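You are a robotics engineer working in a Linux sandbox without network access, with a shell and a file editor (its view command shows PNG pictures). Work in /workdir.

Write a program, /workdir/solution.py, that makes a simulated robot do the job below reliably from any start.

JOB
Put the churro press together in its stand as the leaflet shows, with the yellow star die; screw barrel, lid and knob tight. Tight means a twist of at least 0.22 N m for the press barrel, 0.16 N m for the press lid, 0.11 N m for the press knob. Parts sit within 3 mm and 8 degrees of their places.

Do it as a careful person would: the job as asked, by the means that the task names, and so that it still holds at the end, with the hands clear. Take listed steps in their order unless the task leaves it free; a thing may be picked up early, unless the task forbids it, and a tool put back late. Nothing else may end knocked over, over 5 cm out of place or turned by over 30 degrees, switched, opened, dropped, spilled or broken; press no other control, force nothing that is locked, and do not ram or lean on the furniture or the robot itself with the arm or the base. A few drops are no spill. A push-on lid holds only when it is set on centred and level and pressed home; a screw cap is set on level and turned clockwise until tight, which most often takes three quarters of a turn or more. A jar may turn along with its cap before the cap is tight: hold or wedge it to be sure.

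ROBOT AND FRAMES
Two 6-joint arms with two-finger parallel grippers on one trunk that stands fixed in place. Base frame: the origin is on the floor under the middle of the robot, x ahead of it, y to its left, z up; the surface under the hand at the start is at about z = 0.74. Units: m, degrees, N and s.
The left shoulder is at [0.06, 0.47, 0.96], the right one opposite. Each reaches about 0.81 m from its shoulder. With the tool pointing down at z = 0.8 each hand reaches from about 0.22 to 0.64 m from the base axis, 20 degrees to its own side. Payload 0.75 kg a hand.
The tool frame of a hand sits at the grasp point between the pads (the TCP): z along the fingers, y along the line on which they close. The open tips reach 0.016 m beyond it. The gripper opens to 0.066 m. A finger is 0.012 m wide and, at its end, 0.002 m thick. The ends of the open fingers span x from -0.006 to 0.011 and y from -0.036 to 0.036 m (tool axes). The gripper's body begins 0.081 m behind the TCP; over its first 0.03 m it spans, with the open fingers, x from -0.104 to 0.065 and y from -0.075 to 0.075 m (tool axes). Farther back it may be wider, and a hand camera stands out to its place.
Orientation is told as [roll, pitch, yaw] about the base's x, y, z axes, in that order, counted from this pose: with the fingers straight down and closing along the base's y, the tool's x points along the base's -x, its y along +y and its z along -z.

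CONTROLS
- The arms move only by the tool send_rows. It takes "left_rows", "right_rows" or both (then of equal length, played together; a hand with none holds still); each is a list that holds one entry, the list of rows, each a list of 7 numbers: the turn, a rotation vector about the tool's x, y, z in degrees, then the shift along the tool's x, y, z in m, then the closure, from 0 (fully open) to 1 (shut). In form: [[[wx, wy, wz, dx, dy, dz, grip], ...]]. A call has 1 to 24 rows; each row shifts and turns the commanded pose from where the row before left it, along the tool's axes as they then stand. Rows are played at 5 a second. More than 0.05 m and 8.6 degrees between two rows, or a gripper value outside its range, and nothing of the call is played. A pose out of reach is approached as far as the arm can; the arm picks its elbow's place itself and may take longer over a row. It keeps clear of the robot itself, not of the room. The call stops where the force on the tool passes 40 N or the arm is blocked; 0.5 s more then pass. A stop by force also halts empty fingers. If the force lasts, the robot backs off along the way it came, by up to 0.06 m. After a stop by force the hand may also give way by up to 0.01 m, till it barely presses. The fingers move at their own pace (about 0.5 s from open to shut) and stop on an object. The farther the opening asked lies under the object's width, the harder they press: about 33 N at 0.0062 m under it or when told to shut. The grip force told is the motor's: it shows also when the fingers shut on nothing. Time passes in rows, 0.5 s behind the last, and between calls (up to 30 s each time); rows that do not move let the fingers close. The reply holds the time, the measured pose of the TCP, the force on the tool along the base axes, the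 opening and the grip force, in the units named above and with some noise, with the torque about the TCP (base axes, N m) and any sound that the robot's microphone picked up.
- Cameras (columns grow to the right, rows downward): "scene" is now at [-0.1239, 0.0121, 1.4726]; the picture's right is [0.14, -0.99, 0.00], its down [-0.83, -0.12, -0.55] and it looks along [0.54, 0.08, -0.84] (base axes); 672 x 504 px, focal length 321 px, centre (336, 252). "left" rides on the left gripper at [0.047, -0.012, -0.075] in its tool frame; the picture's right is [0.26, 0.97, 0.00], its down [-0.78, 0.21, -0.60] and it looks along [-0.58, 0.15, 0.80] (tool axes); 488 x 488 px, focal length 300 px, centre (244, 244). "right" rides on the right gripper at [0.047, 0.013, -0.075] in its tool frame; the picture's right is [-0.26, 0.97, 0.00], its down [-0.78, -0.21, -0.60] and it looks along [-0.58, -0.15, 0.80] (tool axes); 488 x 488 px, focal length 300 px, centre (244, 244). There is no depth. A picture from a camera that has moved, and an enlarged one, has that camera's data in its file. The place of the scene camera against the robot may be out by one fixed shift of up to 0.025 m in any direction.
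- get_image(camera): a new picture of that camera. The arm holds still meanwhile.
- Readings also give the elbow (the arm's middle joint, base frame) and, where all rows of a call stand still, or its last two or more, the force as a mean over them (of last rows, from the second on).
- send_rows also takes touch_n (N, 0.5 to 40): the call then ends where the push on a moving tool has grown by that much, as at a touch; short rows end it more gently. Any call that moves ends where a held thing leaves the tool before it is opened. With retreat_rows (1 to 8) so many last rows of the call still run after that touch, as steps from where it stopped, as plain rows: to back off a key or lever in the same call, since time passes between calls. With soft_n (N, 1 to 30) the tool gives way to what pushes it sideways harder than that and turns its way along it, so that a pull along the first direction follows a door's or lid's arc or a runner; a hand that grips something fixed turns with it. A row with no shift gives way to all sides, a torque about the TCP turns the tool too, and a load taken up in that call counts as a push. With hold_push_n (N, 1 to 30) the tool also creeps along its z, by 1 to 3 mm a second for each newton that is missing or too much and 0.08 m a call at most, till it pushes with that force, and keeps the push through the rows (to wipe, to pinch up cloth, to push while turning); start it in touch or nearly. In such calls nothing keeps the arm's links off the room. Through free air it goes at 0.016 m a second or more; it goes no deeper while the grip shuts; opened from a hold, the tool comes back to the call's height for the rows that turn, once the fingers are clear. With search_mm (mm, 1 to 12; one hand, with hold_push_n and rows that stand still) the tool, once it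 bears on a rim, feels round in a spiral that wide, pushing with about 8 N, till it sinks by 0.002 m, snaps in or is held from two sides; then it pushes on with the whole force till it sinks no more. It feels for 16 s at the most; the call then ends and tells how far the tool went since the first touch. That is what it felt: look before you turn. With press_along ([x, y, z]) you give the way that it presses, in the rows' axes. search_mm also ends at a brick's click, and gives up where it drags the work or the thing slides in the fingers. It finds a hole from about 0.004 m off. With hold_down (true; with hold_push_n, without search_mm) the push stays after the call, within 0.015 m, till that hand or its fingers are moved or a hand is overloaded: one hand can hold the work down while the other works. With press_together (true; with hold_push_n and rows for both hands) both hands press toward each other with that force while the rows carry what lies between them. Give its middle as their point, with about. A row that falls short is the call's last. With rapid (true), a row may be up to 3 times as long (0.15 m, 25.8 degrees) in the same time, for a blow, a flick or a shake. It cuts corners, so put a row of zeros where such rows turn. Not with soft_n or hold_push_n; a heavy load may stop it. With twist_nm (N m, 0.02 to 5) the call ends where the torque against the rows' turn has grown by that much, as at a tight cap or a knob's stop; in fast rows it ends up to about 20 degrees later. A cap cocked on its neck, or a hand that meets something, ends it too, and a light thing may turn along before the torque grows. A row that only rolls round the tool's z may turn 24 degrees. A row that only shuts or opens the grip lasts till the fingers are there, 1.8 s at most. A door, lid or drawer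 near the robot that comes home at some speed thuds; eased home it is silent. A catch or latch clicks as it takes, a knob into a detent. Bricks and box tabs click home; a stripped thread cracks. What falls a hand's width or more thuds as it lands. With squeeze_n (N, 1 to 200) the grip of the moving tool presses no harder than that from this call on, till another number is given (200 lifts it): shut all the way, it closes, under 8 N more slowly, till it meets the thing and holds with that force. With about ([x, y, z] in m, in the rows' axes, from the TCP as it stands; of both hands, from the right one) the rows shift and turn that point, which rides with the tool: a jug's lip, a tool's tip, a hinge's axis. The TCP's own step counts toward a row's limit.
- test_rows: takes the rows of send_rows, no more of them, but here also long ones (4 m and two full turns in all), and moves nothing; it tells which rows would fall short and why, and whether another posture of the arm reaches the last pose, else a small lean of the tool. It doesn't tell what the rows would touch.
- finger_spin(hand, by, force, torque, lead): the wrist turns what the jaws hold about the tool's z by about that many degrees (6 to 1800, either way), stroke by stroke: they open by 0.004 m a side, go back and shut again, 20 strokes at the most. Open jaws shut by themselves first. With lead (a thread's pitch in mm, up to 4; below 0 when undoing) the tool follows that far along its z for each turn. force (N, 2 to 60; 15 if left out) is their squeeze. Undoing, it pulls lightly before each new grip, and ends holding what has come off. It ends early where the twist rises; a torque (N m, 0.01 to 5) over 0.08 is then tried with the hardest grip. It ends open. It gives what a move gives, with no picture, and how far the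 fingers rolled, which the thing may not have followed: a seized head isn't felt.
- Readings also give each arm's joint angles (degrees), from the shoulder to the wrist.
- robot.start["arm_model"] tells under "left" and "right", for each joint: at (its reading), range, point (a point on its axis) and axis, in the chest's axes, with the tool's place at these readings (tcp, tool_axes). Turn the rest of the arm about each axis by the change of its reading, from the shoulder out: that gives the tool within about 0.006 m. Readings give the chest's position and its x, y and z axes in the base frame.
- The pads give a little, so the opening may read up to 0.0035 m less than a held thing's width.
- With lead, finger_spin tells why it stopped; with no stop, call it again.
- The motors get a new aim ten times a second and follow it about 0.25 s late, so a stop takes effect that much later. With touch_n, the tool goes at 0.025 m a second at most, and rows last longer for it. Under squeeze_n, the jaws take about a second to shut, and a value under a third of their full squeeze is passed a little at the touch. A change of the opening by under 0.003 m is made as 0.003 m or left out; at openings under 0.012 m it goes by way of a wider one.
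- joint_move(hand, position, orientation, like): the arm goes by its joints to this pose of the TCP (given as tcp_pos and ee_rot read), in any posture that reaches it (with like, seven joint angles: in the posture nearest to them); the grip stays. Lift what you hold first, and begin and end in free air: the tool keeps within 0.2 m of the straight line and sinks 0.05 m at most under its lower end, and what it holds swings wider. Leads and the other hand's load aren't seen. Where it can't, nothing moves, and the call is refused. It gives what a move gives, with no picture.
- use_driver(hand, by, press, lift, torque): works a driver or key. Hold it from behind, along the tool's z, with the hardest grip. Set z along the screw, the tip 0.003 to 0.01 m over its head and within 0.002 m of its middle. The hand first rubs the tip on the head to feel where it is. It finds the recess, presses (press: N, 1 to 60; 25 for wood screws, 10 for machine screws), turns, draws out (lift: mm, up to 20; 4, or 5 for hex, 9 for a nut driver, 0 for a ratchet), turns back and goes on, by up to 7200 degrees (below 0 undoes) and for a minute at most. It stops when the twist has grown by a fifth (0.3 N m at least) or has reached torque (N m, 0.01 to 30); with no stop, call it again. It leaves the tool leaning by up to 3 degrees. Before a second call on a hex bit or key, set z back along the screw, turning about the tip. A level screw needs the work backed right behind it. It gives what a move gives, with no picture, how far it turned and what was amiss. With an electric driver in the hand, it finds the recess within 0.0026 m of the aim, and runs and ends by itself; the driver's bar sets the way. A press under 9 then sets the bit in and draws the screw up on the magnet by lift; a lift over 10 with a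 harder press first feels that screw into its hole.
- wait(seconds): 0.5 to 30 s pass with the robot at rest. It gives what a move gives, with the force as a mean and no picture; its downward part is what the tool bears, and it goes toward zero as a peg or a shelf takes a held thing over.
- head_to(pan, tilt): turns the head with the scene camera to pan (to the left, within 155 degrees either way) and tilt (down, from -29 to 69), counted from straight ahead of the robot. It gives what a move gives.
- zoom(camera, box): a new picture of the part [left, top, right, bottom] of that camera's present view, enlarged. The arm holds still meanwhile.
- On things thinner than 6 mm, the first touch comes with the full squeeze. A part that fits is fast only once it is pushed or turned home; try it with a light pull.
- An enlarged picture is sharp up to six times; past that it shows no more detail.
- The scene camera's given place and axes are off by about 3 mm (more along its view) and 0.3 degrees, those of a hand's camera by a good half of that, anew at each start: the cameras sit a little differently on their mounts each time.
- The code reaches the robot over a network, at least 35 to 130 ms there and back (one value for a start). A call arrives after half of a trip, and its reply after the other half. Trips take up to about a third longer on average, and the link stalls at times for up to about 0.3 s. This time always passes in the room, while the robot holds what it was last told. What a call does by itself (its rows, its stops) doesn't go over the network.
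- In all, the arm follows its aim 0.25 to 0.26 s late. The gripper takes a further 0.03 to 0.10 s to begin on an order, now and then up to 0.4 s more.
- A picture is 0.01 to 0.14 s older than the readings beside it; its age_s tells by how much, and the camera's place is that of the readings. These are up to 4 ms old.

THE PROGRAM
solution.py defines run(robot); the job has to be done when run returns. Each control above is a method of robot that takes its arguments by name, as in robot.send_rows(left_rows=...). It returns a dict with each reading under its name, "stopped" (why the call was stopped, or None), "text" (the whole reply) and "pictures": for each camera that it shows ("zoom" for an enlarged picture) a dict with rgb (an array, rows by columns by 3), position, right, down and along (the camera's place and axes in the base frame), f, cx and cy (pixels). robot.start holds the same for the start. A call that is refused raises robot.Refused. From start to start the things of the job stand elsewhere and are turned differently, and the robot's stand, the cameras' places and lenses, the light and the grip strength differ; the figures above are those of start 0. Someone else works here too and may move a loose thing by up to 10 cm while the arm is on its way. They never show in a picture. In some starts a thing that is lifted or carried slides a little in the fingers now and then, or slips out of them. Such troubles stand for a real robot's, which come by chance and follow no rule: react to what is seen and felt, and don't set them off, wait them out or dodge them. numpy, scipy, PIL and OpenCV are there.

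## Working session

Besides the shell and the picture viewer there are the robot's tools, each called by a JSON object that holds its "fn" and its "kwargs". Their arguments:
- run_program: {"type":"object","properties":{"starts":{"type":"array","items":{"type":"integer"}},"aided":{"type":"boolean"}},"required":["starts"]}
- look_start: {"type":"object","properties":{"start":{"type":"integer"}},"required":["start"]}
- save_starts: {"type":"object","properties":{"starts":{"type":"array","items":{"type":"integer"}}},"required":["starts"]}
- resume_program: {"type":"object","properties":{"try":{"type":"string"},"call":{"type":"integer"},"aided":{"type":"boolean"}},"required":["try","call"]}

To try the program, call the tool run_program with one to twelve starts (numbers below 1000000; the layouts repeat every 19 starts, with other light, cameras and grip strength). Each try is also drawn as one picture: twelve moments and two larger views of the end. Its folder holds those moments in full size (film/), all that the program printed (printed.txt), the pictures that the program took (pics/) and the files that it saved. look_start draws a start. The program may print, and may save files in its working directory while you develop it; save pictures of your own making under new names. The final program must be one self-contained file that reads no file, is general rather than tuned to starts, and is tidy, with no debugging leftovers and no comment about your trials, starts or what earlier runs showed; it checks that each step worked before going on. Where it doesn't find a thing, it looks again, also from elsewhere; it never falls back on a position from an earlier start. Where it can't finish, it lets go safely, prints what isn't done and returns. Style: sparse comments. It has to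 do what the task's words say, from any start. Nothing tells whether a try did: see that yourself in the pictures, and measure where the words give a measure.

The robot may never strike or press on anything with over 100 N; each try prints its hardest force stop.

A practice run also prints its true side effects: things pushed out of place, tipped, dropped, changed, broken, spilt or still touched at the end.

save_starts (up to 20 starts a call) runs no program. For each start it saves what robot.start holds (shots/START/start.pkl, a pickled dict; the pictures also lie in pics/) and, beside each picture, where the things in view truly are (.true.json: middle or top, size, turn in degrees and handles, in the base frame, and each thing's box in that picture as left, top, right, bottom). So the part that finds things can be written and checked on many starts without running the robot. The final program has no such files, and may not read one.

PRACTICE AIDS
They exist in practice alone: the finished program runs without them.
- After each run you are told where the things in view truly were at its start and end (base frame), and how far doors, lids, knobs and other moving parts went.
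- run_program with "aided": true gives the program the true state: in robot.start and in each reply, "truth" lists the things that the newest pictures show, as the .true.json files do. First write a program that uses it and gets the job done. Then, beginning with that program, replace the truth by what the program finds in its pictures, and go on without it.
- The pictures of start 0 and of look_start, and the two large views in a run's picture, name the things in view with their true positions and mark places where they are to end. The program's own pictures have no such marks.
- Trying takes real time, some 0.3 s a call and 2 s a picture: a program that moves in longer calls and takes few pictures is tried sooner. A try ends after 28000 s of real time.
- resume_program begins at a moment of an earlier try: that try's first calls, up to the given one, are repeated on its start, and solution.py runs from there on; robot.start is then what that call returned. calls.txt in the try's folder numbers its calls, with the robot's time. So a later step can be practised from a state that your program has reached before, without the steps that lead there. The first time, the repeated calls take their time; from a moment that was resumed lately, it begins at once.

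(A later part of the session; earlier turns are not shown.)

```bash
cd /workdir && cat src/j_job.py
```

```text
# ----------------------------------------------------------------- the job

ATTEMPTS = 12


class Job:
    def __init__(self, robot):
        self.robot, self.world = robot, World()
        self.world.read(robot.start)
        self.arms = [Arm(robot, self.world, hand) for hand in SIDE]
        self.eyes = Eyes(robot, self.world)
        self.turned = dict.fromkeys(SEATS, 0.0)

    # ---- finding and fetching

    def park(self, but=None):
        for arm in self.arms:
            if arm is not but:
                arm.park()

    def locate(self, *names):
        """Makes sure of where these things are, and the stand and the tall parts."""
        self.park()
        self.eyes.survey()
        for name in ('stand', *TALL, *names):
            if name not in self.world.holder:
                self.eyes.hunt(self.arms, name)
                self.park()

    def prepare(self):
        self.locate()
        for arm in self.arms:
            self.eyes.calibrate(arm)
            arm.park()
            note('CAL', np.degrees(self.world.zeros(arm.hand)))

    def hover(self, arm, name, G, back):
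        """Waits over a part and looks at it; tells whether it still is where it was."""
        world, before = self.world, self.world.pose(name)
        self.park(but=arm)
        arm.open()
        arm.travel(world.joints(arm.hand, backed(before @ G, back)))
        if not self.eyes.examine(name, arm.hand):
            self.eyes.lose(name)
            raise Trouble(f'the {name} is not where it was')
        moved = offset(before, world.pose(name))
        return norm(moved[:3]) < 0.012 and norm(moved[3:]) < 12 * DEG

    def seize(self, arm, name, grip, goal):
        arm.open(grip.width + GAPE)
        way, overlap = goal[:3, 2], np.clip(SHAPES[name].height - apply(grip.T, UP * FINGERTIP)[2], 0, 0.012)
        arm.line_up(backed(goal, overlap + 0.007), PAD, way, 1.2 * MM)
        if (arm.lower(backed(goal, 0.003), PAD, way, 3.5 * MM) or arm.lower(goal, PAD, way, push=3 * MM)) > 0.004:
            raise Trouble(f'something is in the way of the {arm.hand} hand')
        arm.close(grip.force)
        note('CLOSED', name, '%.1f' % (arm.opening / MM), arm.reply[arm.hand + '_grip_force'], show(arm.miss(goal, PAD)))
        if not (arm.gripping and -0.35 * grip.width - 0.002 < arm.opening - grip.width < 0.003):
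            raise Trouble(f'the fingers missed the {name}')

    def take_hold(self, arm, name, grip, goal):
        T = self.world.pose(name)
        self.seize(arm, name, grip, goal)
        centring = arm.miss(goal, PAD)[:3] @ arm.tool[:3, 1] * arm.tool[:3, 1]
        give = ([2.5, 1.5, 0.7], [2, 2, 1]) if name == 'seal' else ([0.8, 0.6, 0.6], 0.8)
        self.world.put(name, shifted(T, -centring), *give, arm.hand)

    def seen_in_hand(self, arm, name):
        cameras = ('scene', arm.hand) if name in TALL else (arm.hand, 'scene')
        return arm.gripping and any(self.eyes.check(name, camera, reach)
                                    for camera in cameras for reach in (0.006, SHAPES[name].size))

    def still_held(self, arm, name):
        if not self.seen_in_hand(arm, name):
            raise Trouble(f'the {name} has slipped')
        note('  in hand', name, '%.1f' % (arm.opening / MM), where(pose(DOWN) @ self.world.local(name)), truth(name))

    def pick(self, arm, name, grip):
        world = self.world
        for _ in range(3):
            cost, G = take(arm, name, grip, world.pose(name))
            if not np.isfinite(cost):
                raise Trouble(f'the {name} is out of reach')
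            if self.hover(arm, name, G, grip.back):
                break
        note('PICK', name, where(world.pose(name)), truth(name))
        goal = world.pose(name) @ G
        lift = SEATS[name].over + 0.02 - world.local(name)[2, 3] if world.holder[name] else 0.04
        self.take_hold(arm, name, grip, goal)
        arm.glide(shifted(arm.tool, UP * lift))
        if not self.seen_in_hand(arm, name):
            # Whatever the fingers may hold goes back to where it came from.
            arm.lower(goal, PAD, step=4 * MM)
            self.eyes.lose(name)
            self.let_go(arm, grip.back)
            raise Trouble(f'the {name} did not come along')
        note('  in hand', name, '%.1f' % (arm.opening / MM), where(pose(DOWN) @ self.world.local(name)), truth(name))

    def let_go(self, arm, back, ribbed=False):
        arm.relax()
        arm.open(arm.opening + GAPE)
        if ribbed:
            # Frees a fingertip that has caught behind a rib and would lift the press.
            arm.roll(-math.copysign(12 * DEG, arm.q[5]), 4 * DEG)
        arm.glide(backed(arm.tool, back))

    def set_down(self, arm, name, wish=None):
        """Sets a held part down, if it can on the spot wished for."""
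        world, back = self.world, GRIPS[name][0].back + 0.02 * (name == 'barrel')
        spots = [] if wish is None else [wish]
        for tilt in {0, SIDEWAYS.get(name, 0) * DEG, lean(world.pose(name))}:
            spots += free_spots(world, self.eyes.ground, name, tilt)
        for attempt in range(6):
            inside = world.local(name)
            ways = [take(arm, name, Grip(inv(inside), 0, arm.opening, 0, back), spot) for spot in spots]
            costs = [cost + (spot is not wish) * (8 + 5 * lean(spot)) for (cost, _), spot in zip(ways, spots)]
            if not np.isfinite(costs).any():
                break
            best = np.argmin(costs)
            spot = spots[best] @ ways[best][1] @ inside
            arm.travel(world.joints(arm.hand, shifted(spot, UP * 0.035) @ inv(inside)))
            self.eyes.check(name, arm.hand if name in TALL else 'scene')
            unsure = 0 if self.seen_in_hand(arm, name) else 0.01
            if norm(offset(inside, world.local(name))[3:]) > (3 + 2 * attempt) * DEG:
                continue
            goal, foot = spot @ inv(world.local(name)), world.local(name)[:3, 3]
            arm.line_up(shifted(goal, UP * (0.011 + unsure)), foot, within=2 * MM)
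            left = arm.lower(shifted(goal, -UP * (0.005 + unsure)), foot, push=2 * MM)
            note('LANDED %.1f' % (left / MM - 5))
            if left < 0.01 + 0.002 * attempt + 2 * unsure:
                world.put(name, pose(spot[:3, :3], [*world.pose(name)[:2, 3], spot[2, 3]]), [2, 2, 0.5], [0.5, 0.5, 3])
                self.let_go(arm, back)
                note('SET DOWN', name, where(world.pose(name)), truth(name))
                return
            arm.glide(shifted(arm.tool, UP * 0.025))
            spots.pop(best)
        raise Trouble(f'there is no room to set the {name} down')

    def fetch(self, name):
        """Gets a part into the hand that can fit it."""
        for _ in range(5):
            try:
                arm, grip, spot = plan(self.arms, self.eyes.ground, name)
            except Trouble:
                self.eyes.lose(name)
                raise
            arm.failures[id(grip)] += 1
            self.pick(arm, name, grip)
            for each in self.arms:
                each.failures.clear()
            if spot is None:
                return arm, grip
            self.set_down(arm, name, spot)
            self.locate(name)
        raise Trouble(f'the {name} does not come within reach')

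    def bring_stand(self):
        """Slides the stand by its collar to where the hands can work."""
        world = self.world
        for _ in range(4):
            self.locate()
            note('STAND', where(world.pose('stand')), truth('stand'))
            move = work_spot(world, self.eyes.ground)
            if not move.any():
                return
            arm, grip, G, leg = towing(self.arms, move)
            if self.hover(arm, 'stand', G, grip.back):
                arm.failures[id(grip)] += 1
                goal = world.pose('stand') @ G
                self.seize(arm, 'stand', grip, goal)
                try:
                    arm.tow(shifted(goal, leg), PAD)
                finally:
                    world.lay('stand', arm.tool @ inv(G))
                self.let_go(arm, grip.back)

    # ---- fitting

    def above(self, name, R, height, aside=0):
        """The tool's pose that has a held part at this height over the table, on the axis of what guides it there."""
        seat = SEATS[name]
        guide, level = ('barrel', seat.release) if name == 'lid' and height < 0.205 else (seat.onto, seat.entry)
        T = self.world.pose(guide)
        mouth = apply(T, UP * (TABLE + level - T[2, 3]))[:2] + aside
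        return pose(R, [*mouth, TABLE + height]) @ inv(self.world.local(name))

    def loosen_piston(self):
        """Allows for the piston's rocking: freely in the open barrel, and a little in the hole of the lid."""
        world = self.world
        if world.holder.get('lid') == 'stand':
            world.put('piston', shifted(world.pose('stand'), UP * SEATS['piston'].rest), 0.6, [0.3, 0.3, 3], 'stand')
        else:
            world.put('piston', world.pose('piston'), 0.6, [0.6, 0.6, 3], 'stand')

    def sight_seat(self, arm, name, T):
        """Looks at the stand and at what a held part goes onto, with the tool at or near T."""
        onto = SEATS[name].onto
        for step in (0 * UP, *circle(25, 8)[:4]):
            arm.travel(self.world.joints(arm.hand, shifted(T, step)))
            if onto == 'piston':
                self.loosen_piston()
            if all(self.eyes.sees(guide, 'scene', arm.hand) for guide in dict.fromkeys(('stand', onto))):
                return
        raise Trouble(f'the {onto} is not where it was')

    def insert(self, arm, name, grip):
        """Lowers a held part onto its seat, or onto the start of its thread."""
        world, eyes, seat = self.world, self.eyes, SEATS[name]
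        world.offered.add(name)
        for attempt in range(7):
            cost, turn = fit_in(arm, name, world.local(name), grip.width)
            if not np.isfinite(cost):
                raise Trouble(f'the {name} sits badly in the hand')
            self.sight_seat(arm, name, lookout(arm.hand, name, world.pose('stand') @ turn @ inv(world.local(name))))
            eyes.check(name, arm.hand if name in TALL else 'scene')
            self.still_held(arm, name)

            R = levelled(world.pose('stand') @ turn)[:3, :3]
            aside = 0.2 * MM * attempt * (attempt > 1) * rz(2.4 * attempt)[:2, 0]
            left = self.sink(arm, name, R, aside)
            note('SUNK', name, 'left %.1f' % (left / MM), where(inv(world.pose('stand')) @ world.pose(name)))
            if left < seat.short and self.caught(arm, name, R, aside):
                return
            arm.glide(self.above(name, R, seat.over + 0.015), 0.03)
        raise Trouble(f'the {name} does not go into its place')

    def sink(self, arm, name, R, aside):
        """Gives how far above its mark the part has come to rest."""
        seat, foot = SEATS[name], self.world.local(name)[:3, 3]
        end = seat.release - 0.003 * (seat.release - seat.rest < 0.01)
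        arm.glide(self.above(name, R, seat.over + 0.02, aside))
        arm.line_up(self.above(name, R, seat.over + 0.011, aside), foot)
        for height, step, push in ((seat.entry + 0.007, 4, 4), (seat.entry - 0.005, 1.5, 4),
                                   (seat.release + 0.009, 6, 14 if name == 'piston' else 4), (end, 1.5, 4)):
            if arm.lower(self.above(name, R, max(height, end), aside), foot, step=step * MM, push=push * MM):
                break
        return self.world.pose(name)[2, 3] - TABLE - seat.release

    def caught(self, arm, name, R, aside):
        """Tells whether a part that has gone down to its mark has also got onto the pin."""
        if name == 'bar':
            self.still_held(arm, name)
            T = inv(self.world.pose('stand')) @ self.world.pose(name)
            note('ON PIN', where(T))
            return norm(T[:2, 3]) < 0.005 and lean(T) < 9 * DEG and T[2, 3] < SEATS[name].rest + 0.006
        return name != 'knob' or self.knob_holds(arm, R, aside)

    def knob_holds(self, arm, R, aside):
        """Lifts the knob a little: if its thread has caught, the bar comes along."""
        world, bar = self.world, self.world.pose('bar')
        arm.roll(40 * DEG)
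        seated = self.above('knob', rz(-40 * DEG) @ R, SEATS['knob'].release, aside)
        arm.glide(shifted(seated, UP * 0.016), 0.03)
        world.put('bar', shifted(bar, UP * 0.012), [1, 1, 8], [0.8, 0.8, 5], 'stand')
        caught = not (self.eyes.sees('bar', 'scene', arm.hand) and world.pose('bar')[2, 3] < bar[2, 3] + 0.005)
        note('CAUGHT', caught, where(world.local('bar')), truth('bar'))
        world.put('bar', pose(world.pose('bar')[:3, :3], bar[:3, 3]), 1, [0.8, 0.8, 3], 'stand')
        if caught:
            self.turned['knob'] = 40 * DEG
            arm.glide(shifted(seated, UP * 0.003), 0.02)
            arm.lower(shifted(seated, -UP * 0.003), world.local('knob')[:3, 3])
        return caught

    def leave(self, arm, name, back):
        """Lets go of a part that should now stand on the press's axis."""
        world = self.world
        T = levelled(inv(world.pose('stand')) @ world.pose(name))
        T[:3, 3] = [*T[:2, 3] * (0.6 if name in ('bar', 'knob') else 0), self.due_height(name)]
        world.put(name, world.pose('stand') @ T, [0.5, 0.5, 1.5] if T[2, 3] < 0.2 else 1.2, [0.8, 0.8, 3], 'stand')
        self.let_go(arm, back, name in THREADS)

    def sits(self, name, within):
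        T = self.world.local(name)
        return (self.world.holder[name] == 'stand' and abs(T[2, 3] - SEATS[name].rest) < within
                and norm(T[:2, 3]) < 0.003 + 0.015 * T[2, 3] and lean(T) < 7 * DEG)

    def in_ring(self, name):
        *aside, height = apply(inv(self.world.pose('stand')) @ self.world.pose(name), SHAPES[name].middle)
        return name in TAMPING and norm(aside) < 0.008 and height < SEATS[name].over

    def tamp(self, arm, name):
        """Levels a part that lies cocked in the ring, by spreading the fingertips on it."""
        world, top = self.world, SEATS[name].rest + SHAPES[name].height
        T = world.pose('stand') @ turns('any') @ pose(DOWN, UP * (top + FINGERTIP + MM))
        q = world.joints(arm.hand, backed(T, 0.04))
        for wrist in np.radians([-60, 0, 60]) + arm.random.uniform(-0.5, 0.5):
            best = abs(q[:, 5] - wrist).argmin()
            arm.travel(q[best])
            arm.line_up(backed(T[best], 0.025), PAD, within=MM)
            for opening in TAMPING[name]:
                arm.open(opening * MM)
                left = arm.lower(T[best], PAD, step=2 * MM, push=MM)
                note('TAMP', name, opening, 'left %.1f' % (left / MM), arm.opening)
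            arm.open(0.02)
            arm.glide(backed(T[best], 0.04))
        world.put(name, shifted(world.pose('stand'), UP * SEATS[name].rest), [0.5, 0.5, 1.5], 1, 'stand')

    def inspect(self, arm, name):
        """Makes sure that a part is in its place."""
        if not self.eyes.sees(name, arm.hand, 'scene'):
            arm.park()
            if not self.eyes.check(name, 'scene', 0.015):
                self.world.forget(name)
                raise Trouble(f'the {name} is not in the press')
        note('SITS', name, where(self.world.local(name)), truth(name))
        if not self.sits(name, 2.5 * MM):
            raise Trouble(f'the {name} does not sit right')

    # ---- screwing

    def thread_left(self, name):
        """The angle that a thread should still have to go."""
        return (SEATS[name].release - SEATS[name].rest) / THREADS[name].pitch * 2 * np.pi - self.turned[name]

    def due_height(self, name):
        lift = max(self.thread_left(name), 0) * THREADS[name].pitch / (2 * np.pi) if name in THREADS else 0
        return SEATS[name].rest + lift

    def regrip(self, arm, name):
        """Grips a part of the press from straight above, with the wrist wound back. Gives the part's height."""
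        world, grip = self.world, next(grip for grip in GRIPS[name] if not grip.tilt)
        G = turns(name) @ grip.T
        q = world.joints(arm.hand, backed(levelled(world.pose(name)) @ G, 0.02))
        best = abs(q[:, 5] - LOWEST[5] - 11 * DEG).argmin()
        if abs(q[best] - arm.q)[:5].max() < 0.2:
            arm.roll(q[best, 5] - arm.q[5], 20 * DEG)
            if not (self.eyes.check(name, arm.hand) or self.eyes.check(name, 'scene')):
                raise Trouble(f'the {name} is not where it was')
        else:
            self.hover(arm, name, G[best], SEATS[name].over - SEATS[name].rest + 0.02)
        note('REGRIP', name, where(world.local(name)), truth(name))
        height = world.local(name)[2, 3]
        self.take_hold(arm, name, grip, levelled(world.pose(name)) @ G[best])
        return height

    def start_thread_anew(self, arm, name):
        R, release = levelled(self.world.pose(name))[:3, :3], SEATS[name].release
        arm.line_up(self.above(name, R, release + 0.009), self.world.local(name)[:3, 3], within=MM)
        arm.lower(self.above(name, R, release - 0.003), self.world.local(name)[:3, 3])
        note('ANEW', name, where(inv(self.world.pose('stand')) @ self.world.pose(name)))
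        self.turned[name] = 0.0

    def stroke(self, arm, name, idle):
        """Screws as far as the wrist goes; tells whether the thread is tight. Notes its free twist in idle."""
        (pitch, twist, push), loads = THREADS[name], [0.0] * 6
        if push:
            arm.press(push)
        while arm.q[5] < HIGHEST[5] - 6 * DEG:
            left = self.thread_left(name)
            enough = twist * np.clip(1 + 0.03 * left, 0.8, 1)
            if np.mean(loads[-5 if push else -3:]) > enough:
                return True
            load = np.mean(loads[-2:])
            if push and left < 0.5 and load < enough + 0.01 and norm(arm.force) < (28 if load > 0.06 else 12):
                arm.press(3)
            step = np.clip(left - 50 * DEG, 5 * DEG, 80 * DEG)
            if loads[-1] > 0.13:
                step = (4 if push else 0.5 if loads[-1] > enough else 1.5) * DEG
            step = min(step, HIGHEST[5] - 4 * DEG - arm.q[5])
            arm.roll(step, 8 * DEG, pitch * step / (2 * np.pi), twist_nm=0.6)
            self.turned[name] += step
            if left > 0.5:
                idle.append(-arm.twist)
            loads.append(-arm.twist - np.median(idle))
            note('  screw', name, '%.0f twist %.2f lag %.2f' % (self.turned[name] / DEG, arm.twist, (arm.aim - arm.q)[5] / DEG), where(inv(self.world.pose('stand')) @ self.world.pose(name)), arm.force)
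        return False

    def tighten(self, arm, name):
        world, seat, idle = self.world, SEATS[name], [0.06]
        if world.held(arm.hand) and (lean(pose(DOWN) @ world.local(name)) > 3 * DEG
                                     or norm(world.local(name)[:2, 3]) > 2 * MM):
            self.leave(arm, name, 0.02)
        for _ in range(7 + int(self.thread_left(name) / 4)):
            if not world.held(arm.hand):
                height = self.regrip(arm, name)
                lag = height - self.due_height(name)
                if lag > 2 * MM and height < seat.release - MM:
                    self.turned[name] = (seat.release - height + 0.5 * MM) / THREADS[name].pitch * 2 * np.pi
                elif abs(lag) > 3 * MM or name != 'knob' and self.thread_left(name) < -2 * np.pi:
                    self.start_thread_anew(arm, name)
            tight = self.stroke(arm, name, idle) and self.thread_left(name) < 2 * np.pi
            self.leave(arm, name, 0.04 if tight else 0.02)
            if tight:
                note('TIGHT', name, 'idle %.2f' % np.median(idle))
                return
        raise Trouble(f'the {name} does not get tight')

    # ---- the steps

    def nearest_arm(self):
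        return self.arms[stretch(self.world.pose('stand')[:3, 3]).argmin()]

    def mount(self, name):
        world = self.world
        if 'stand' not in world.holder.values():
            self.bring_stand()
        self.locate(name)
        arm = self.nearest_arm()
        if world.holder[name]:
            self.eyes.check(name, 'scene')
        if self.in_ring(name) and not self.sits(name, 2.5 * MM):
            self.tamp(arm, name)
        elif not self.sits(name, 0.012 if name in THREADS else 0.003):
            if name in world.offered - {'ring'} and not self.eyes.check('ring', 'scene'):
                raise Trouble('the press has come out of its stand')
            self.turned[name] = 0.0
            arm, grip = self.fetch(name)
            self.insert(arm, name, grip)
            if name not in THREADS:
                self.leave(arm, name, grip.back)
        if name in THREADS:
            self.tighten(arm, name)
        arm.open()
        self.inspect(arm, name)

    def square_bar(self):
        """Turns the piston by its knob, the way that tightens, until the bar lies along the stand."""
        self.locate('bar')
        arm = self.nearest_arm()
        for _ in range(6):
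            if not self.eyes.sees('bar', 'scene', arm.hand, reach=0.04):
                raise Trouble('the bar is not in view')
            askew = wrap(heading(self.world.local('bar')[:3, 0]), np.pi)
            note('BAR askew %.1f' % (askew / DEG), truth('bar'), truth('piston'), truth('knob'))
            if abs(askew) < 4 * DEG:
                return
            self.regrip(arm, 'knob')
            arm.roll(askew % np.pi * (0.9 if askew % np.pi > 0.5 else 1), 4 * DEG, twist_nm=0.4)
            self.leave(arm, 'knob', 0.03)
            arm.open()
        raise Trouble('the bar does not turn with the knob')

    def unload(self, arm, name):
        world, seat = self.world, SEATS[name]
        *aside, height = (inv(world.pose('stand')) @ world.pose(name))[:3, 3]
        in_press = name in world.offered and norm(aside) < 0.015 and height < seat.over + 0.012
        if in_press and (height < seat.release + 0.002 or self.turned[name]):
            self.leave(arm, name, 0.03)
        elif arm.gripping:
            if in_press:
                arm.glide(shifted(arm.tool, UP * (seat.over + 0.015 - height)), 0.03)
            self.set_down(arm, name)
        else:
            world.forget(name)
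            self.let_go(arm, 0.03)

    def recover(self):
        """Empties the hands safely and takes them out of the way."""
        for arm in self.arms:
            if name := self.world.held(arm.hand):
                self.unload(arm, name)
            elif arm.grip:
                self.let_go(arm, 0.03)
            arm.open()
        self.park()

    def persist(self, step, *arguments):
        """Does a step; after a mishap tidies up, looks again and tries anew."""
        for attempt in range(ATTEMPTS):
            try:
                if attempt:
                    self.recover()
                return step(*arguments)
            except (Trouble, self.robot.Refused) as trouble:
                note_trouble(trouble)
                if attempt == ATTEMPTS - 1:
                    raise Trouble(trouble) from None
                print(f'Trying again: {trouble}.')


def run(robot):
    job = Job(robot)
    steps = [('look round', job.prepare), *((f'fit the {name}', job.mount, name) for name in SEATS),
             ('square the bar', job.square_bar)]
    try:
        while steps:
            job.persist(*steps[0][1:])
            steps.pop(0)
        print('The press is assembled.')
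    except Trouble as trouble:
        print(f'Stopped: {trouble}. Not done: {", ".join(step[0] for step in steps)}.')
    try:
        job.persist(job.recover)
    except Trouble as trouble:
        print(f'The hands are not clear: {trouble}.')
```

```bash
cd /workdir && cat src/i_plan.py src/f_arm.py
```

```text
# ---------------------------------------------------------------- planning

PAD = UP * 0.012
GAPE = 0.018
HEXAGONS = ('stand', 'ring')
Grip = namedtuple('Grip', 'T tilt width force back')
Seat = namedtuple('Seat', 'onto over entry release rest short tilt')
Thread = namedtuple('Thread', 'pitch twist push')


def grips(name, height, width, tilts, force=60, aside=0, along=0, back=45, cant=0, deeper=0):
    """Tool poses in a part's frame, with the fingertips down to height, leaning about the closing axis."""
    found = []
    for tilt in np.radians(sorted({*tilts, *(-t for t in tilts)})):
        pad = MM * np.array([along, 0, height + 6.5 * abs(np.sin(tilt)) + 4 * np.cos(tilt)])
        T = pose(rz(30 * DEG * (name in HEXAGONS)), pad) @ pose(rx(cant * DEG) @ ry(tilt) @ DOWN, [0, aside * MM, 0])
        T = T @ pose(p=UP * deeper * MM - PAD)
        body = hand_balls(0)[hand_balls(0)[:, 3] > 0]
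        if name == 'stand' or (SHAPES[name].distance(apply(T, body[:, :3])) > body[:, 3] + 0.004).all():
            found.append(Grip(T, abs(tilt) + 3 * abs(cant * DEG), width * MM, force, back * MM))
    return found


ASTRAY = (68, 90, 112, 135)
GRIPS = {
    'stand': [grip for aside in (33, -33) for grip in grips('stand', 41.5, 11, (0, 15, 30, 40, 50), aside=aside)],
    'ring': grips('ring', 13.3, 51, (0, 15, 30, 45), 25) + grips('ring', 8, 51, ASTRAY, 25),
    'die': grips('die', 13.5, 40.8, (0, 15, 30), 20) + grips('die', 7.7, 40.8, (45, *ASTRAY), 20),
    'seal': grips('seal', 1.2, 2.9, (0, 15, 30), 8, 18.9),
    'barrel': grips('barrel', 109.5, 47.1, (0,), back=53) + grips('barrel', 92, 42.9, (20, 30), back=65)
    + grips('barrel', 63, 42.9, (45, 60, 75, 90, 105, 120, 135), back=80, deeper=7),
    'piston': grips('piston', 136, 10.6, (0, 15, 30, 45, 60), back=80) + grips('piston', 95, 10.6, (45, 60, 75, 90))
    + grips('piston', 60, 10.6, (90, 112, 135)),
    'lid': grips('lid', 1.8, 55.8, (0, 15, 30, 40)) + grips('lid', 2.5, 55.8, ASTRAY),
    'bar': [grip for along in (20, -20, 45, -45) for height, tilts, cant in
            ((2.5, (0, 15, 30, 40), 0), (7, (0,), 15), (7, (0,), -15))
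            for grip in grips('bar', height, 21.8, tilts, 30, along=along, cant=cant)]
    + [grip for along in (0, 45, -45) for grip in grips('bar', 2.7, 15.5, (0, 15, 30, 45), 30, -7, along, cant=90)],
    'knob': grips('knob', 12.5, 29.7, (0, 15, 30, 45)) + grips('knob', 13.5, 29.7, ASTRAY),
}

# The tilt at which a part is laid on its side, half way through turning it over.
SIDEWAYS = {'ring': 90, 'die': 82, 'lid': 90, 'knob': 88, 'barrel': 90, 'piston': 94, 'bar': 45}

# Heights of each part's foot above the table, by how much it may stop short, and how far the hand may lean.
SEATS = {name: Seat(onto, *np.multiply(heights, MM), tilt * DEG) for name, onto, *heights, tilt in [
    ('ring', 'stand', 50.6, 50.6, 39.8, 39.8, 2.5, 20),
    ('die', 'ring', 63.6, 53.9, 50.4, 33.6, 2.5, 20),
    ('seal', 'ring', 63.6, 63.6, 62.4, 51.9, 2.5, 20),
    ('barrel', 'ring', 63.6, 63.6, 63.5, 56, 5, 1),
    ('piston', 'barrel', 186, 186, 61, 52, 10, 80),
    ('lid', 'piston', 248, 213, 185.5, 178, 5, 1),
    ('bar', 'piston', 248, 248, 222.3, 222.3, 2.5, 50),
    ('knob', 'piston', 248, 248, 244, 238, 5, 1)]}

# The openings, in mm, at which the fingertips are set on a part inside the ring.
TAMPING = {'die': (10, 19, 28, 37), 'seal': (30,)}

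# The twist is what makes it tight, with a margin. The push on the knob keeps the piston from turning along.
THREADS = {'barrel': Thread(2.5 * MM, 0.35, 0), 'lid': Thread(2.5 * MM, 0.28, 0), 'knob': Thread(MM, 0.15, 14)}


def turns(name):
    step = 60 if name in HEXAGONS else SYMMETRY.get(name, 15)
    return np.array([pose(rz(a)) for a in np.radians(np.arange(0, 360, step))])


def backed(T, distance):
    return T @ pose(p=[0, 0, -distance])


def strain(q):
    """How awkward postures are."""
    reach, fold = np.maximum(75 * DEG - q[..., 2], 0) / (25 * DEG), np.maximum(35 * DEG - q[..., 4], 0) / (20 * DEG)
    cost = reach ** 2 + 0.3 * reach ** 6 + fold ** 2 + 0.2 * q[..., 3] ** 2 + 0.03 * q[..., 5] ** 2
    return np.where(leeway(q) > 0.02, cost, np.inf)


def easiest(arm, options, skip, width, extra=0.0):
    """The cost and the index of the best of several sequences of tool poses."""
    q = arm.world.joints(arm.hand, options)
    cost = strain(q).max(1) + extra + np.where(np.ptp(q, axis=1).max(1) < 1.5, 0, np.inf)
    ok = np.isfinite(cost)
    if ok.any():
        room = arm.clearance(q[ok], skip, min(width + GAPE, OPENING)).min(1)
        cost[ok] += np.where(room > -MM, (np.maximum(0.008 - room, 0) / 0.004) ** 2 - 10 * room + 0.5, np.inf)
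    return cost.min(), cost.argmin()


def take(arm, name, grip, T):
    """The cost of gripping a part that is at T, and the tool's pose in the part's frame."""
    G = turns(name) @ grip.T
    cost, best = easiest(arm, np.stack([backed(T @ G, 0.007), backed(T @ G, grip.back)], 1), [name], grip.width)
    return cost + 0.5 * grip.tilt ** 2, G[best]


def lookout(hand, name, T):
    """Where the tool waits above a seat: far enough aside that a part over the pin does not hide it."""
    aside = T[..., :3, :3] @ [-0.015, 0.035 * SIDE[hand], 0] * [1, 1, 0] * (SEATS[name].onto == 'piston')
    T = T.copy()
    T[..., :3, 3] += aside + UP * (SEATS[name].over + 0.022)
    return T


def fit_in(arm, name, inside, width):
    """The cost of bringing a part that sits in the hand like this to its seat, and its turn in the stand."""
    seat, stand = SEATS[name], arm.world.pose('stand')
    options = turns('any' if name == 'bar' else name)
    T = stand @ options @ inv(inside)
    extra = 2.0 * (abs(options[:, 1, 0]) > 0.01) if name == 'bar' else 0.0
    if name in THREADS:
        extra = 0.5 * abs(arm.world.joints(arm.hand, pose(p=UP * seat.entry) @ T)[:, 5] + 2.5)
    poses = [lookout(arm.hand, name, T), *(pose(p=UP * z) @ T for z in (seat.over + 0.02, seat.release + 0.008))]
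    cost, best = easiest(arm, np.stack(poses, 1), [name, 'piston'], width, extra)
    return cost, options[best]


def plan(arms, ground, name):
    """Which arm takes a part, with which grip, and on which spot it is set down to be gripped anew, if at all."""
    world, ways = arms[0].world, [(arm, grip) for arm in arms for grip in GRIPS[name]]
    first = np.array([take(arm, name, grip, world.pose(name))[0] + arm.failures[id(grip)] ** 3 for arm, grip in ways])
    last = np.array([fit_in(arm, name, inv(grip.T), grip.width)[0] + 3 * (grip.tilt / SEATS[name].tilt) ** 2
                     if grip.tilt < SEATS[name].tilt else np.inf for arm, grip in ways])
    spots, there, onward = [None], np.zeros((0, len(ways))), last[None]
    for tilt, detour in (0, 5), (SIDEWAYS.get(name, 0), 50):
        if (first + onward).min() > first.min() + last.min() + detour:
            more = free_spots(world, ground, name, tilt * DEG)
            there = np.vstack([there, *([take(arm, name, grip, spot)[0] for arm, grip in ways] for spot in more)])
            spots += more
            for _ in range(3):
                # A bar that is set down aslant falls flat, from where it can go on.
                rest = (there + onward.min(0)).min(1, keepdims=True, initial=30 if name == 'bar' else np.inf)
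                onward = np.vstack([last, there + 4 + rest])
    spot, best = np.unravel_index((first + onward).argmin(), onward.shape)
    note('PLAN', name, ways[best][0].hand, 'tilt %.0f cost %.1f (direct %.1f, first %.1f last %.1f)' % (ways[best][1].tilt / DEG, (first + onward).min(), (first + last).min(), first.min(), last.min()), spot and where(spots[spot]))
    if not np.isfinite(first[best] + onward[spot, best]):
        raise Trouble(f'no arm can bring the {name}')
    return *ways[best], spots[spot]


def stretch(P):
    """How far points are from the left and from the right shoulder."""
    return np.array([norm(P[..., :2] - SHOULDER[hand][:2, 3]) for hand in SIDE])


def free_spots(world, ground, name, tilt):
    """Poses in which a part can rest at this tilt on the table or a tray, most of them where both arms reach."""
    others, rest = [other for other in world.loose() if other not in (name, *TRAYS)], resting(name, tilt)
    surface = np.dstack([GRID[..., :2], floor(world)])
    room = np.minimum(ground.room - 0.006, distances(world, others, 0.01) - 0.015)
    cost = np.where((room > min(SHAPES[name].radius, 0.025)) & (ground.inset > 0.05), stretch(GRID).max(0), np.inf)
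    yaws, spots = np.radians(range(0, 360, 45) if tilt else range(0, SYMMETRY.get(name, 1), 30)), []
    while np.isfinite(cost.min()) and len(spots) < 40 + 8 * len(yaws):
        cell = np.unravel_index(cost.argmin(), cost.shape)
        cost[norm(GRID - GRID[cell]) < 0.03 + 0.2 * abs(GRID[cell][1])] = np.inf
        options = [pose(rz(yaw), surface[cell]) @ rest for yaw in yaws]
        spots += [T for T in options if room[cells(apply(T, SHAPES[name].skin()))].min() > -CELL]
    return spots


def work_spot(world, ground):
    """The move that slides the stand, clear of the rest, to where a hand can work on top of the press."""
    S = world.pose('stand')
    others = distances(world, [name for name in world.loose() if name != 'stand'], 0.008)
    square = abs(np.stack(np.mgrid[-32:33, -32:33], -1) * CELL @ S[:2, :2]).max(-1)
    room = cv2.erode(others, np.uint8(square < 0.07))
    feet_on_table = cv2.erode(ground.inset, np.uint8(square < 0.064)) > 0
    spots = GRID[feet_on_table & (room > 0.004) & (norm(GRID - S[:3, 3]) < 0.35)]
    way = S[:3, 3] + np.linspace(0, 1, 30)[:, None, None] * (spots - S[:3, 3])
    room = room[cells(way)]
    spots = np.vstack([S[:3, 3], spots[(room >= np.minimum(room[:, :1], 0.004) - MM).all(1)]])
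    moves = spots - S[:3, 3]
    return moves[(np.maximum(stretch(spots).min(0), 0.43) + 0.05 * norm(moves) + 0.015 * moves.any(1)).argmin()]


def towing(arms, move):
    """The arm, the grip and the tool's pose on the stand that suit a move best, and how much of the move they make."""
    S, ways = arms[0].world.pose('stand'), []
    for arm, grip, length in product(arms, GRIPS['stand'], (1, 0.12, 0.07)):
        G, leg = turns('stand') @ grip.T, unit(move) * min(length, norm(move))
        askew = 1 - unit((S @ G @ [*PAD, 1] - S[:, 3])[:, :2]) @ unit(move[:2])
        # In an outstretched arm the joints' friction reads as a large force.
        reach = np.maximum(85 * DEG - arm.world.joints(arm.hand, S @ G)[:, 2], 0) / (10 * DEG)
        poses = np.stack([S @ G, backed(S @ G, grip.back), shifted(S, leg) @ G], 1)
        cost, best = easiest(arm, poses, ['stand'], grip.width, 3 * askew + reach ** 2 + grip.tilt ** 2)
        ways.append((cost + 4 * norm(move - leg) ** 0.5 + arm.failures[id(grip)] ** 3, arm, grip, G[best], leg))
    cost, *way = min(ways, key=lambda way: way[0])
    note('TOW', way[0].hand, 'tilt %.0f cost %.1f' % (way[1].tilt / DEG, cost), move / MM, '%.0f' % (norm(way[3]) / MM), np.degrees(way[0].world.joints(way[0].hand, S @ way[2])).round())
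    if not np.isfinite(cost):
        raise Trouble('no arm can move the stand')
    return way


# -------------------------------------------------------------------- arms

RUN_UP = 0.017
STIFFNESS = np.array([100, 265, 227, 78, 37, 10])


def friction(q):
    """How far each joint's aim may move either way before the joint follows."""
    return DEG * np.array([0.15, 0.45 + 1.1 * norm(frames(q)[4, :2, 3]), 0.35, 0.12, 0.15, 0.15])


def lead(q, slack):
    """How far the aims lie ahead of the joints, by sag and by where each stands in its friction band."""
    return slack * friction(q) - DEG * np.array([0, 2.6 * norm(frames(q)[4, :2, 3]) - 0.2, 0.35, 0, 0, 0])


def polyline(corners):
    steps = [np.linspace(a, b, 2 + int(abs(b - a)[:5].max() / (1.5 * DEG) + abs(b - a)[5] / (8 * DEG)))[1:]
             for a, b in zip(corners, corners[1:])]
    return np.vstack([corners[0], *steps])


class Arm:
    def __init__(self, robot, world, hand):
        self.robot, self.world, self.hand = robot, world, hand
        self.reply, self.aim, self.grip = robot.start, self.q, 0.0
        self.bias, self.lost = np.zeros(6), True
        self.home = joints(pose(DOWN, [0.24, 0.02 * SIDE[hand], 0.12]))
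        self.random, self.failures = np.random.default_rng(0), Counter()

    @property
    def q(self):
        return self.world.q[self.hand]

    @property
    def tool(self):
        return self.world.tool(self.hand)

    @property
    def opening(self):
        return self.world.opening[self.hand]

    @property
    def gripping(self):
        return self.grip == 1 and self.opening > 0.55 * MM

    @property
    def force(self):
        return self.reply[self.hand + '_wrist_force']

    @property
    def twist(self):
        return float(np.dot(self.reply[self.hand + '_moment'], self.tool[:3, 2]))

    def call(self, control, **arguments):
        self.reply = getattr(self.robot, control)(**arguments)
        self.world.read(self.reply)
        return self.reply

    def play(self, aims, **options):
        """Sends aims for the joints as rows."""
        T, rows = frames(np.vstack([self.aim, aims]))[:, -1], []
        for A, B in zip(T, T[1:]):
            d = offset(A, B).round(9)
            pieces = math.ceil(max(norm(d[:3]) / 0.045, norm(d[3:]) / (8.4 * DEG if d[:5].any() else 22 * DEG), 1))
            for k in range(pieces):
                d = offset(blend(A, B, k / pieces), blend(A, B, (k + 1) / pieces)).round(9)
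                rows.append(np.r_[np.degrees(d[3:]), d[:3], self.grip].tolist())
        self.aim = aims[-1]
        for first in range(0, len(rows), 24):
            reply = self.call('send_rows', **{self.hand + '_rows': [rows[first:first + 24]]}, **options)
            if reply['stopped'] or 'out of reach' in reply['text']:
                note('STOP', self.hand, reply['stopped'], extra_text(reply))
                self.aim, self.lost = self.q, True
                self.regain_aim()
                raise Trouble(f'the {self.hand} arm was stopped')

    def regain_aim(self):
        """After a stop the robot's own aim is unknown; a move to a given pose sets it again."""
        aim = self.q + lead(self.q, 0)
        T = SHOULDER[self.hand] @ frames(aim)[-1]
        angles = Rotation.from_matrix(T[:3, :3] @ DOWN).as_euler('xyz', degrees=True)
        try:
            self.call('joint_move', hand=self.hand, position=T[:3, 3].tolist(), orientation=angles.tolist(),
                      like=self.reply[self.hand + '_joint angles'])
        except self.robot.Refused as refusal:
            note('regain refused', refusal)
            return
        note('regained', np.degrees(self.q - aim))
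        self.aim, self.bias, self.lost = aim, np.zeros(6), False

    def rest(self, rows=1, **options):
        self.play([self.aim] * rows, **options)

    def slack(self):
        """Where each joint's aim stands in its friction band, from -1 to 1."""
        return np.clip((self.aim - self.q - self.bias - lead(self.q, 0)) / friction(self.q), -1, 1)

    def relax(self):
        """Takes back whatever push the arm has built up."""
        self.play(np.linspace(self.aim, self.q + self.bias + lead(self.q, self.slack() / 4), 4)[1:])

    def open(self, opening=OPENING):
        self.grip = float(np.clip(1 - opening / OPENING, 0, 1))
        self.rest(2)

    def close(self, force):
        self.grip = 1.0
        self.rest(4, squeeze_n=force)

    def follow(self, path, pace=1.0, **options):
        T = frames(path)[:, -1]
        turn = np.arccos(np.clip(((T[1:, :3, :3] * T[:-1, :3, :3]).sum((1, 2)) - 1) / 2, -1, 1))
        cost = np.max([norm(np.diff(T[:, :3, 3], axis=0)) / 0.034, turn / (7 * DEG),
                       abs(np.diff(path, axis=0)).max(1) / (8 * DEG)], 0)
        clock = np.r_[0, np.cumsum(cost + 1e-9)] / pace
        ticks = np.arange(1, math.ceil(clock[-1]) + 3)
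        speed = np.minimum(np.minimum(ticks, ticks[::-1]), 3)
        path = np.stack([np.interp(np.cumsum(speed) / speed.sum() * clock[-1], clock, j) for j in path.T], 1)
        aims, slack = [], self.slack()
        for before, q in zip(np.vstack([self.q, path]), path):
            slack = np.clip(slack + np.clip(8 * (q - before) / friction(q), -0.9, 0.9), -1, 1)
            self.bias = self.bias * np.exp(-abs(q - before)[:5].max() / 0.5)
            aims.append(q + lead(q, slack) + self.bias)
        self.play(aims + aims[-1:], **options)

    def clearance(self, q, skip=(), opening=None, load=None):
        """How near the arm, with what it holds or with load = (part, pose in hand), comes to anything."""
        world, other = self.world, OTHER[self.hand]
        balls, held = hand_balls(self.opening if opening is None else opening), world.held(self.hand)
        if load or held:
            held, inside = load or (held, world.local(held))
            skin = apply(inside, SHAPES[held].skin())
            balls = np.vstack([balls, np.c_[skin, np.zeros(len(skin))]]) if held not in skip else balls
        centres, radii = arm_balls(world.links(self.hand, q), balls)
        theirs, sizes = arm_balls(world.links(other), hand_balls(world.opening[other]))
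        few = (sizes > 0) | (np.arange(len(sizes)) % 7 == 0)
        apart = (cdist(centres.reshape(-1, 3), theirs[few]) - sizes[few]).min(1).reshape(centres.shape[:-1]) - radii
        return np.minimum(world.room(centres, radii, (*skip, held)), apart.min(-1))

    def route(self, goal, margin):
        """A path for the joints that keeps clear of everything, by the margin if it can."""
        world, ends = self.world, np.array([self.q, goal])
        room, spots = self.clearance(ends), world.tool(self.hand, ends)[:, None, :3, 3]

        def exits(q, slant):
            T, way = world.tool(self.hand, q), UP + slant * np.r_[self.random.normal(size=2), 0]
            lifted = [world.joints(self.hand, shifted(T, way * z)) for z in (0.04, 0.09, 0.15, 0.22)]
            return [q, *np.clip(lifted, LOWEST, HIGHEST), np.r_[q[0], self.home[1:5], q[5]]]

        def length(corners):
            return norm(np.diff(corners, axis=0) * [1, 1, 0.8, 0.4, 0.4, 0.2]).sum() + 0.3 * len(corners)

        for share, slant in (1, 0), (0.6, 0), *3 * [(0.6, 0.4)], (0.3, 0), *6 * [(0.3, 0.5)]:
            ways = [[self.q, a, b, goal] for a in exits(self.q, slant) for b in exits(goal, slant)]
            for way in ways * (1 if slant else 4):
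                middle = (way[1] + way[2]) / 2 + self.random.normal(0, [0.3, 0.3, 0.3, 0.4, 0.4, 0.8])
                ways.append([*way[:2], np.clip(middle, LOWEST, HIGHEST), *way[2:]])
            for path in map(polyline, sorted(ways, key=length)):
                gone = norm(world.tool(self.hand, path)[:, :3, 3] - spots)
                needed = np.minimum((room[:, None] + 0.15 * share * gone).min(0) - 0.003, share * margin)
                if (self.clearance(path) > needed).all():
                    note_route(share, slant)
                    return path
        raise Trouble(f'the {self.hand} arm finds no clear way')

    def travel(self, goal, margin=0.02):
        if self.lost:
            self.regain_aim()
        self.follow(self.route(goal, margin), 0.8 if self.world.held(self.hand) else 1.0)
        note('  travel', self.hand, np.degrees(self.q).round(), 'miss', np.degrees(self.q - goal))

    def park(self):
        if abs(self.q - self.home).max() > 0.1:
            self.travel(self.home, 0.03)

    def line(self, goal):
        return self.world.joints(self.hand, np.array([blend(self.tool, goal, t) for t in np.linspace(0, 1, 20)]))

    def glide(self, goal, speed=0.05, **options):
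        self.follow(self.line(goal), speed / 0.17, **options)

    def miss(self, goal, point):
        T = self.tool
        return np.r_[apply(goal, point) - apply(T, point), rotvec(goal[:3, :3] @ T[:3, :3].T)]

    def shift(self, shifts, **options):
        """Shifts the aim without turning it, which the arm follows most steadily."""
        T = frames(self.aim)[-1]
        self.play(joints(np.array([shifted(T, d) for d in shifts])), **options)

    def line_up(self, goal, point, way=-UP, within=0.6 * MM):
        """Puts a point of the tool on a line through its goal. Runs at it anew each time, so that friction acts alike."""
        self.glide(shifted(goal, -way * np.clip(0.3 * self.miss(goal, point)[:3] @ way, 0, 0.008)))
        F = self.world.links(self.hand)
        rates = np.linalg.inv(jacobian(F, F[-1, :3, 3]))[:3, :3]
        slack = np.r_[np.where(rates @ way < 0, -1, 1), self.slack()[3:]]
        aim = self.aim + (slack - self.slack()) * friction(self.q)
        lacking = np.maximum(2 * friction(self.q)[:3] + 0.4 * DEG - abs(rates @ way) * RUN_UP, 0)
        back, aside = -RUN_UP * way, -np.linalg.solve(rates, slack[:3] * lacking)
        run = [0.6 * back, back + aside / 2, back + aside, back + aside, *np.outer([1, 0.7, 0.45, 0.25, 0.1, 0], back)]
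        overrun = 0.5 * max(jacobian(F, F[-1, :3, 3])[:3] @ (aim - self.aim) @ way, 0)
        for attempt in range(8):
            miss = self.miss(goal, point)
            note('    line up', show(miss))
            ahead, askew = miss[:3] @ way, 0 < attempt < 4 and norm(miss[3:]) > 0.7 * DEG
            off = miss[:3] - ahead * way
            if attempt and not askew and norm(off) < within * (1 + attempt / 10):
                break
            mend = off * (0.6 if attempt > 1 and norm(off) < 1.5 * MM else 1)
            mend += way * (min(ahead + 0.002, 0) if attempt else ahead - overrun)
            turn, A = rot(miss[3:] * askew), frames(self.aim if attempt else aim)[-1]
            A = pose(turn @ A[:3, :3], apply(A, point) + mend) @ pose(p=-point)
            self.play(joints(np.array([shifted(A, d) for d in run])))
        self.bias = self.aim - self.q - lead(self.q, slack)

    def lower(self, goal, point, way=-UP, step=1.5 * MM, push=4 * MM):
        """Goes on to goal in small steps, and gives 0, unless it comes to bear on something: then the way that is left."""
        pushed, miss, free = 0.0, self.miss(goal, point)[:3], 0.0
        while (left := miss @ way) > step / 4:
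            load = -way @ self.force
            free = min(free, load) if pushed else load
            if pushed > push + step / 4 + (-0.5 * MM if load > free + 2.5 else 5 * MM):
                return left
            meant = min(step, left)
            self.shift([way * meant + (miss - left * way) * (0.35 if pushed < 2 * MM else 0.2)])
            miss = self.miss(goal, point)[:3]
            pushed = max(0.0, pushed + meant - 1.3 * max(left - miss @ way, 0))
            note('    lower', show(self.miss(goal, point)), 'pushed %.1f' % (pushed / MM), self.reply[self.hand + '_wrist_force'])
        return 0

    def tow(self, goal, point):
        """Pulls something along the table until a point of the tool is at its goal."""
        way, lag = unit(self.miss(goal, point)[:3] * [1, 1, 0]), np.zeros(3)
        self.shift([UP * 0.008])
        while (left := self.miss(goal, point)[:3] * [1, 1, 0]) @ way > 0.003:
            if norm(lag) > 0.055:
                raise Trouble('the stand does not slide')
            step = unit(left) * min(0.015, norm(left))
            self.shift(np.outer([0.25, 0.5, 0.75, 1], step))
            lag += step - left + self.miss(goal, point)[:3] * [1, 1, 0]
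            note('    tow', show(self.miss(goal, point)), lag / MM, self.reply[self.hand + '_wrist_force'], self.opening)
            if not self.gripping:
                raise Trouble('the fingers slid off the stand')

    def press(self, force):
        """Leans down harder by so many newtons."""
        F = frames(self.q)
        give = jacobian(F, F[-1, :3, 3])[2] * -force / STIFFNESS
        self.play(self.aim + np.outer([0.25, 0.5, 0.75, 1], give))

    def roll(self, angle, step=12 * DEG, sink=0.0, **options):
        """Turns the wrist clockwise, seen from behind, while the aim sinks."""
        T, rows = frames(self.aim)[-1], math.ceil(abs(angle) / step)
        share = np.arange(1, rows + 1) / rows
        self.play([joints(shifted(T @ pose(rz(angle * t)), -UP * sink * t)) for t in share], **options)
```

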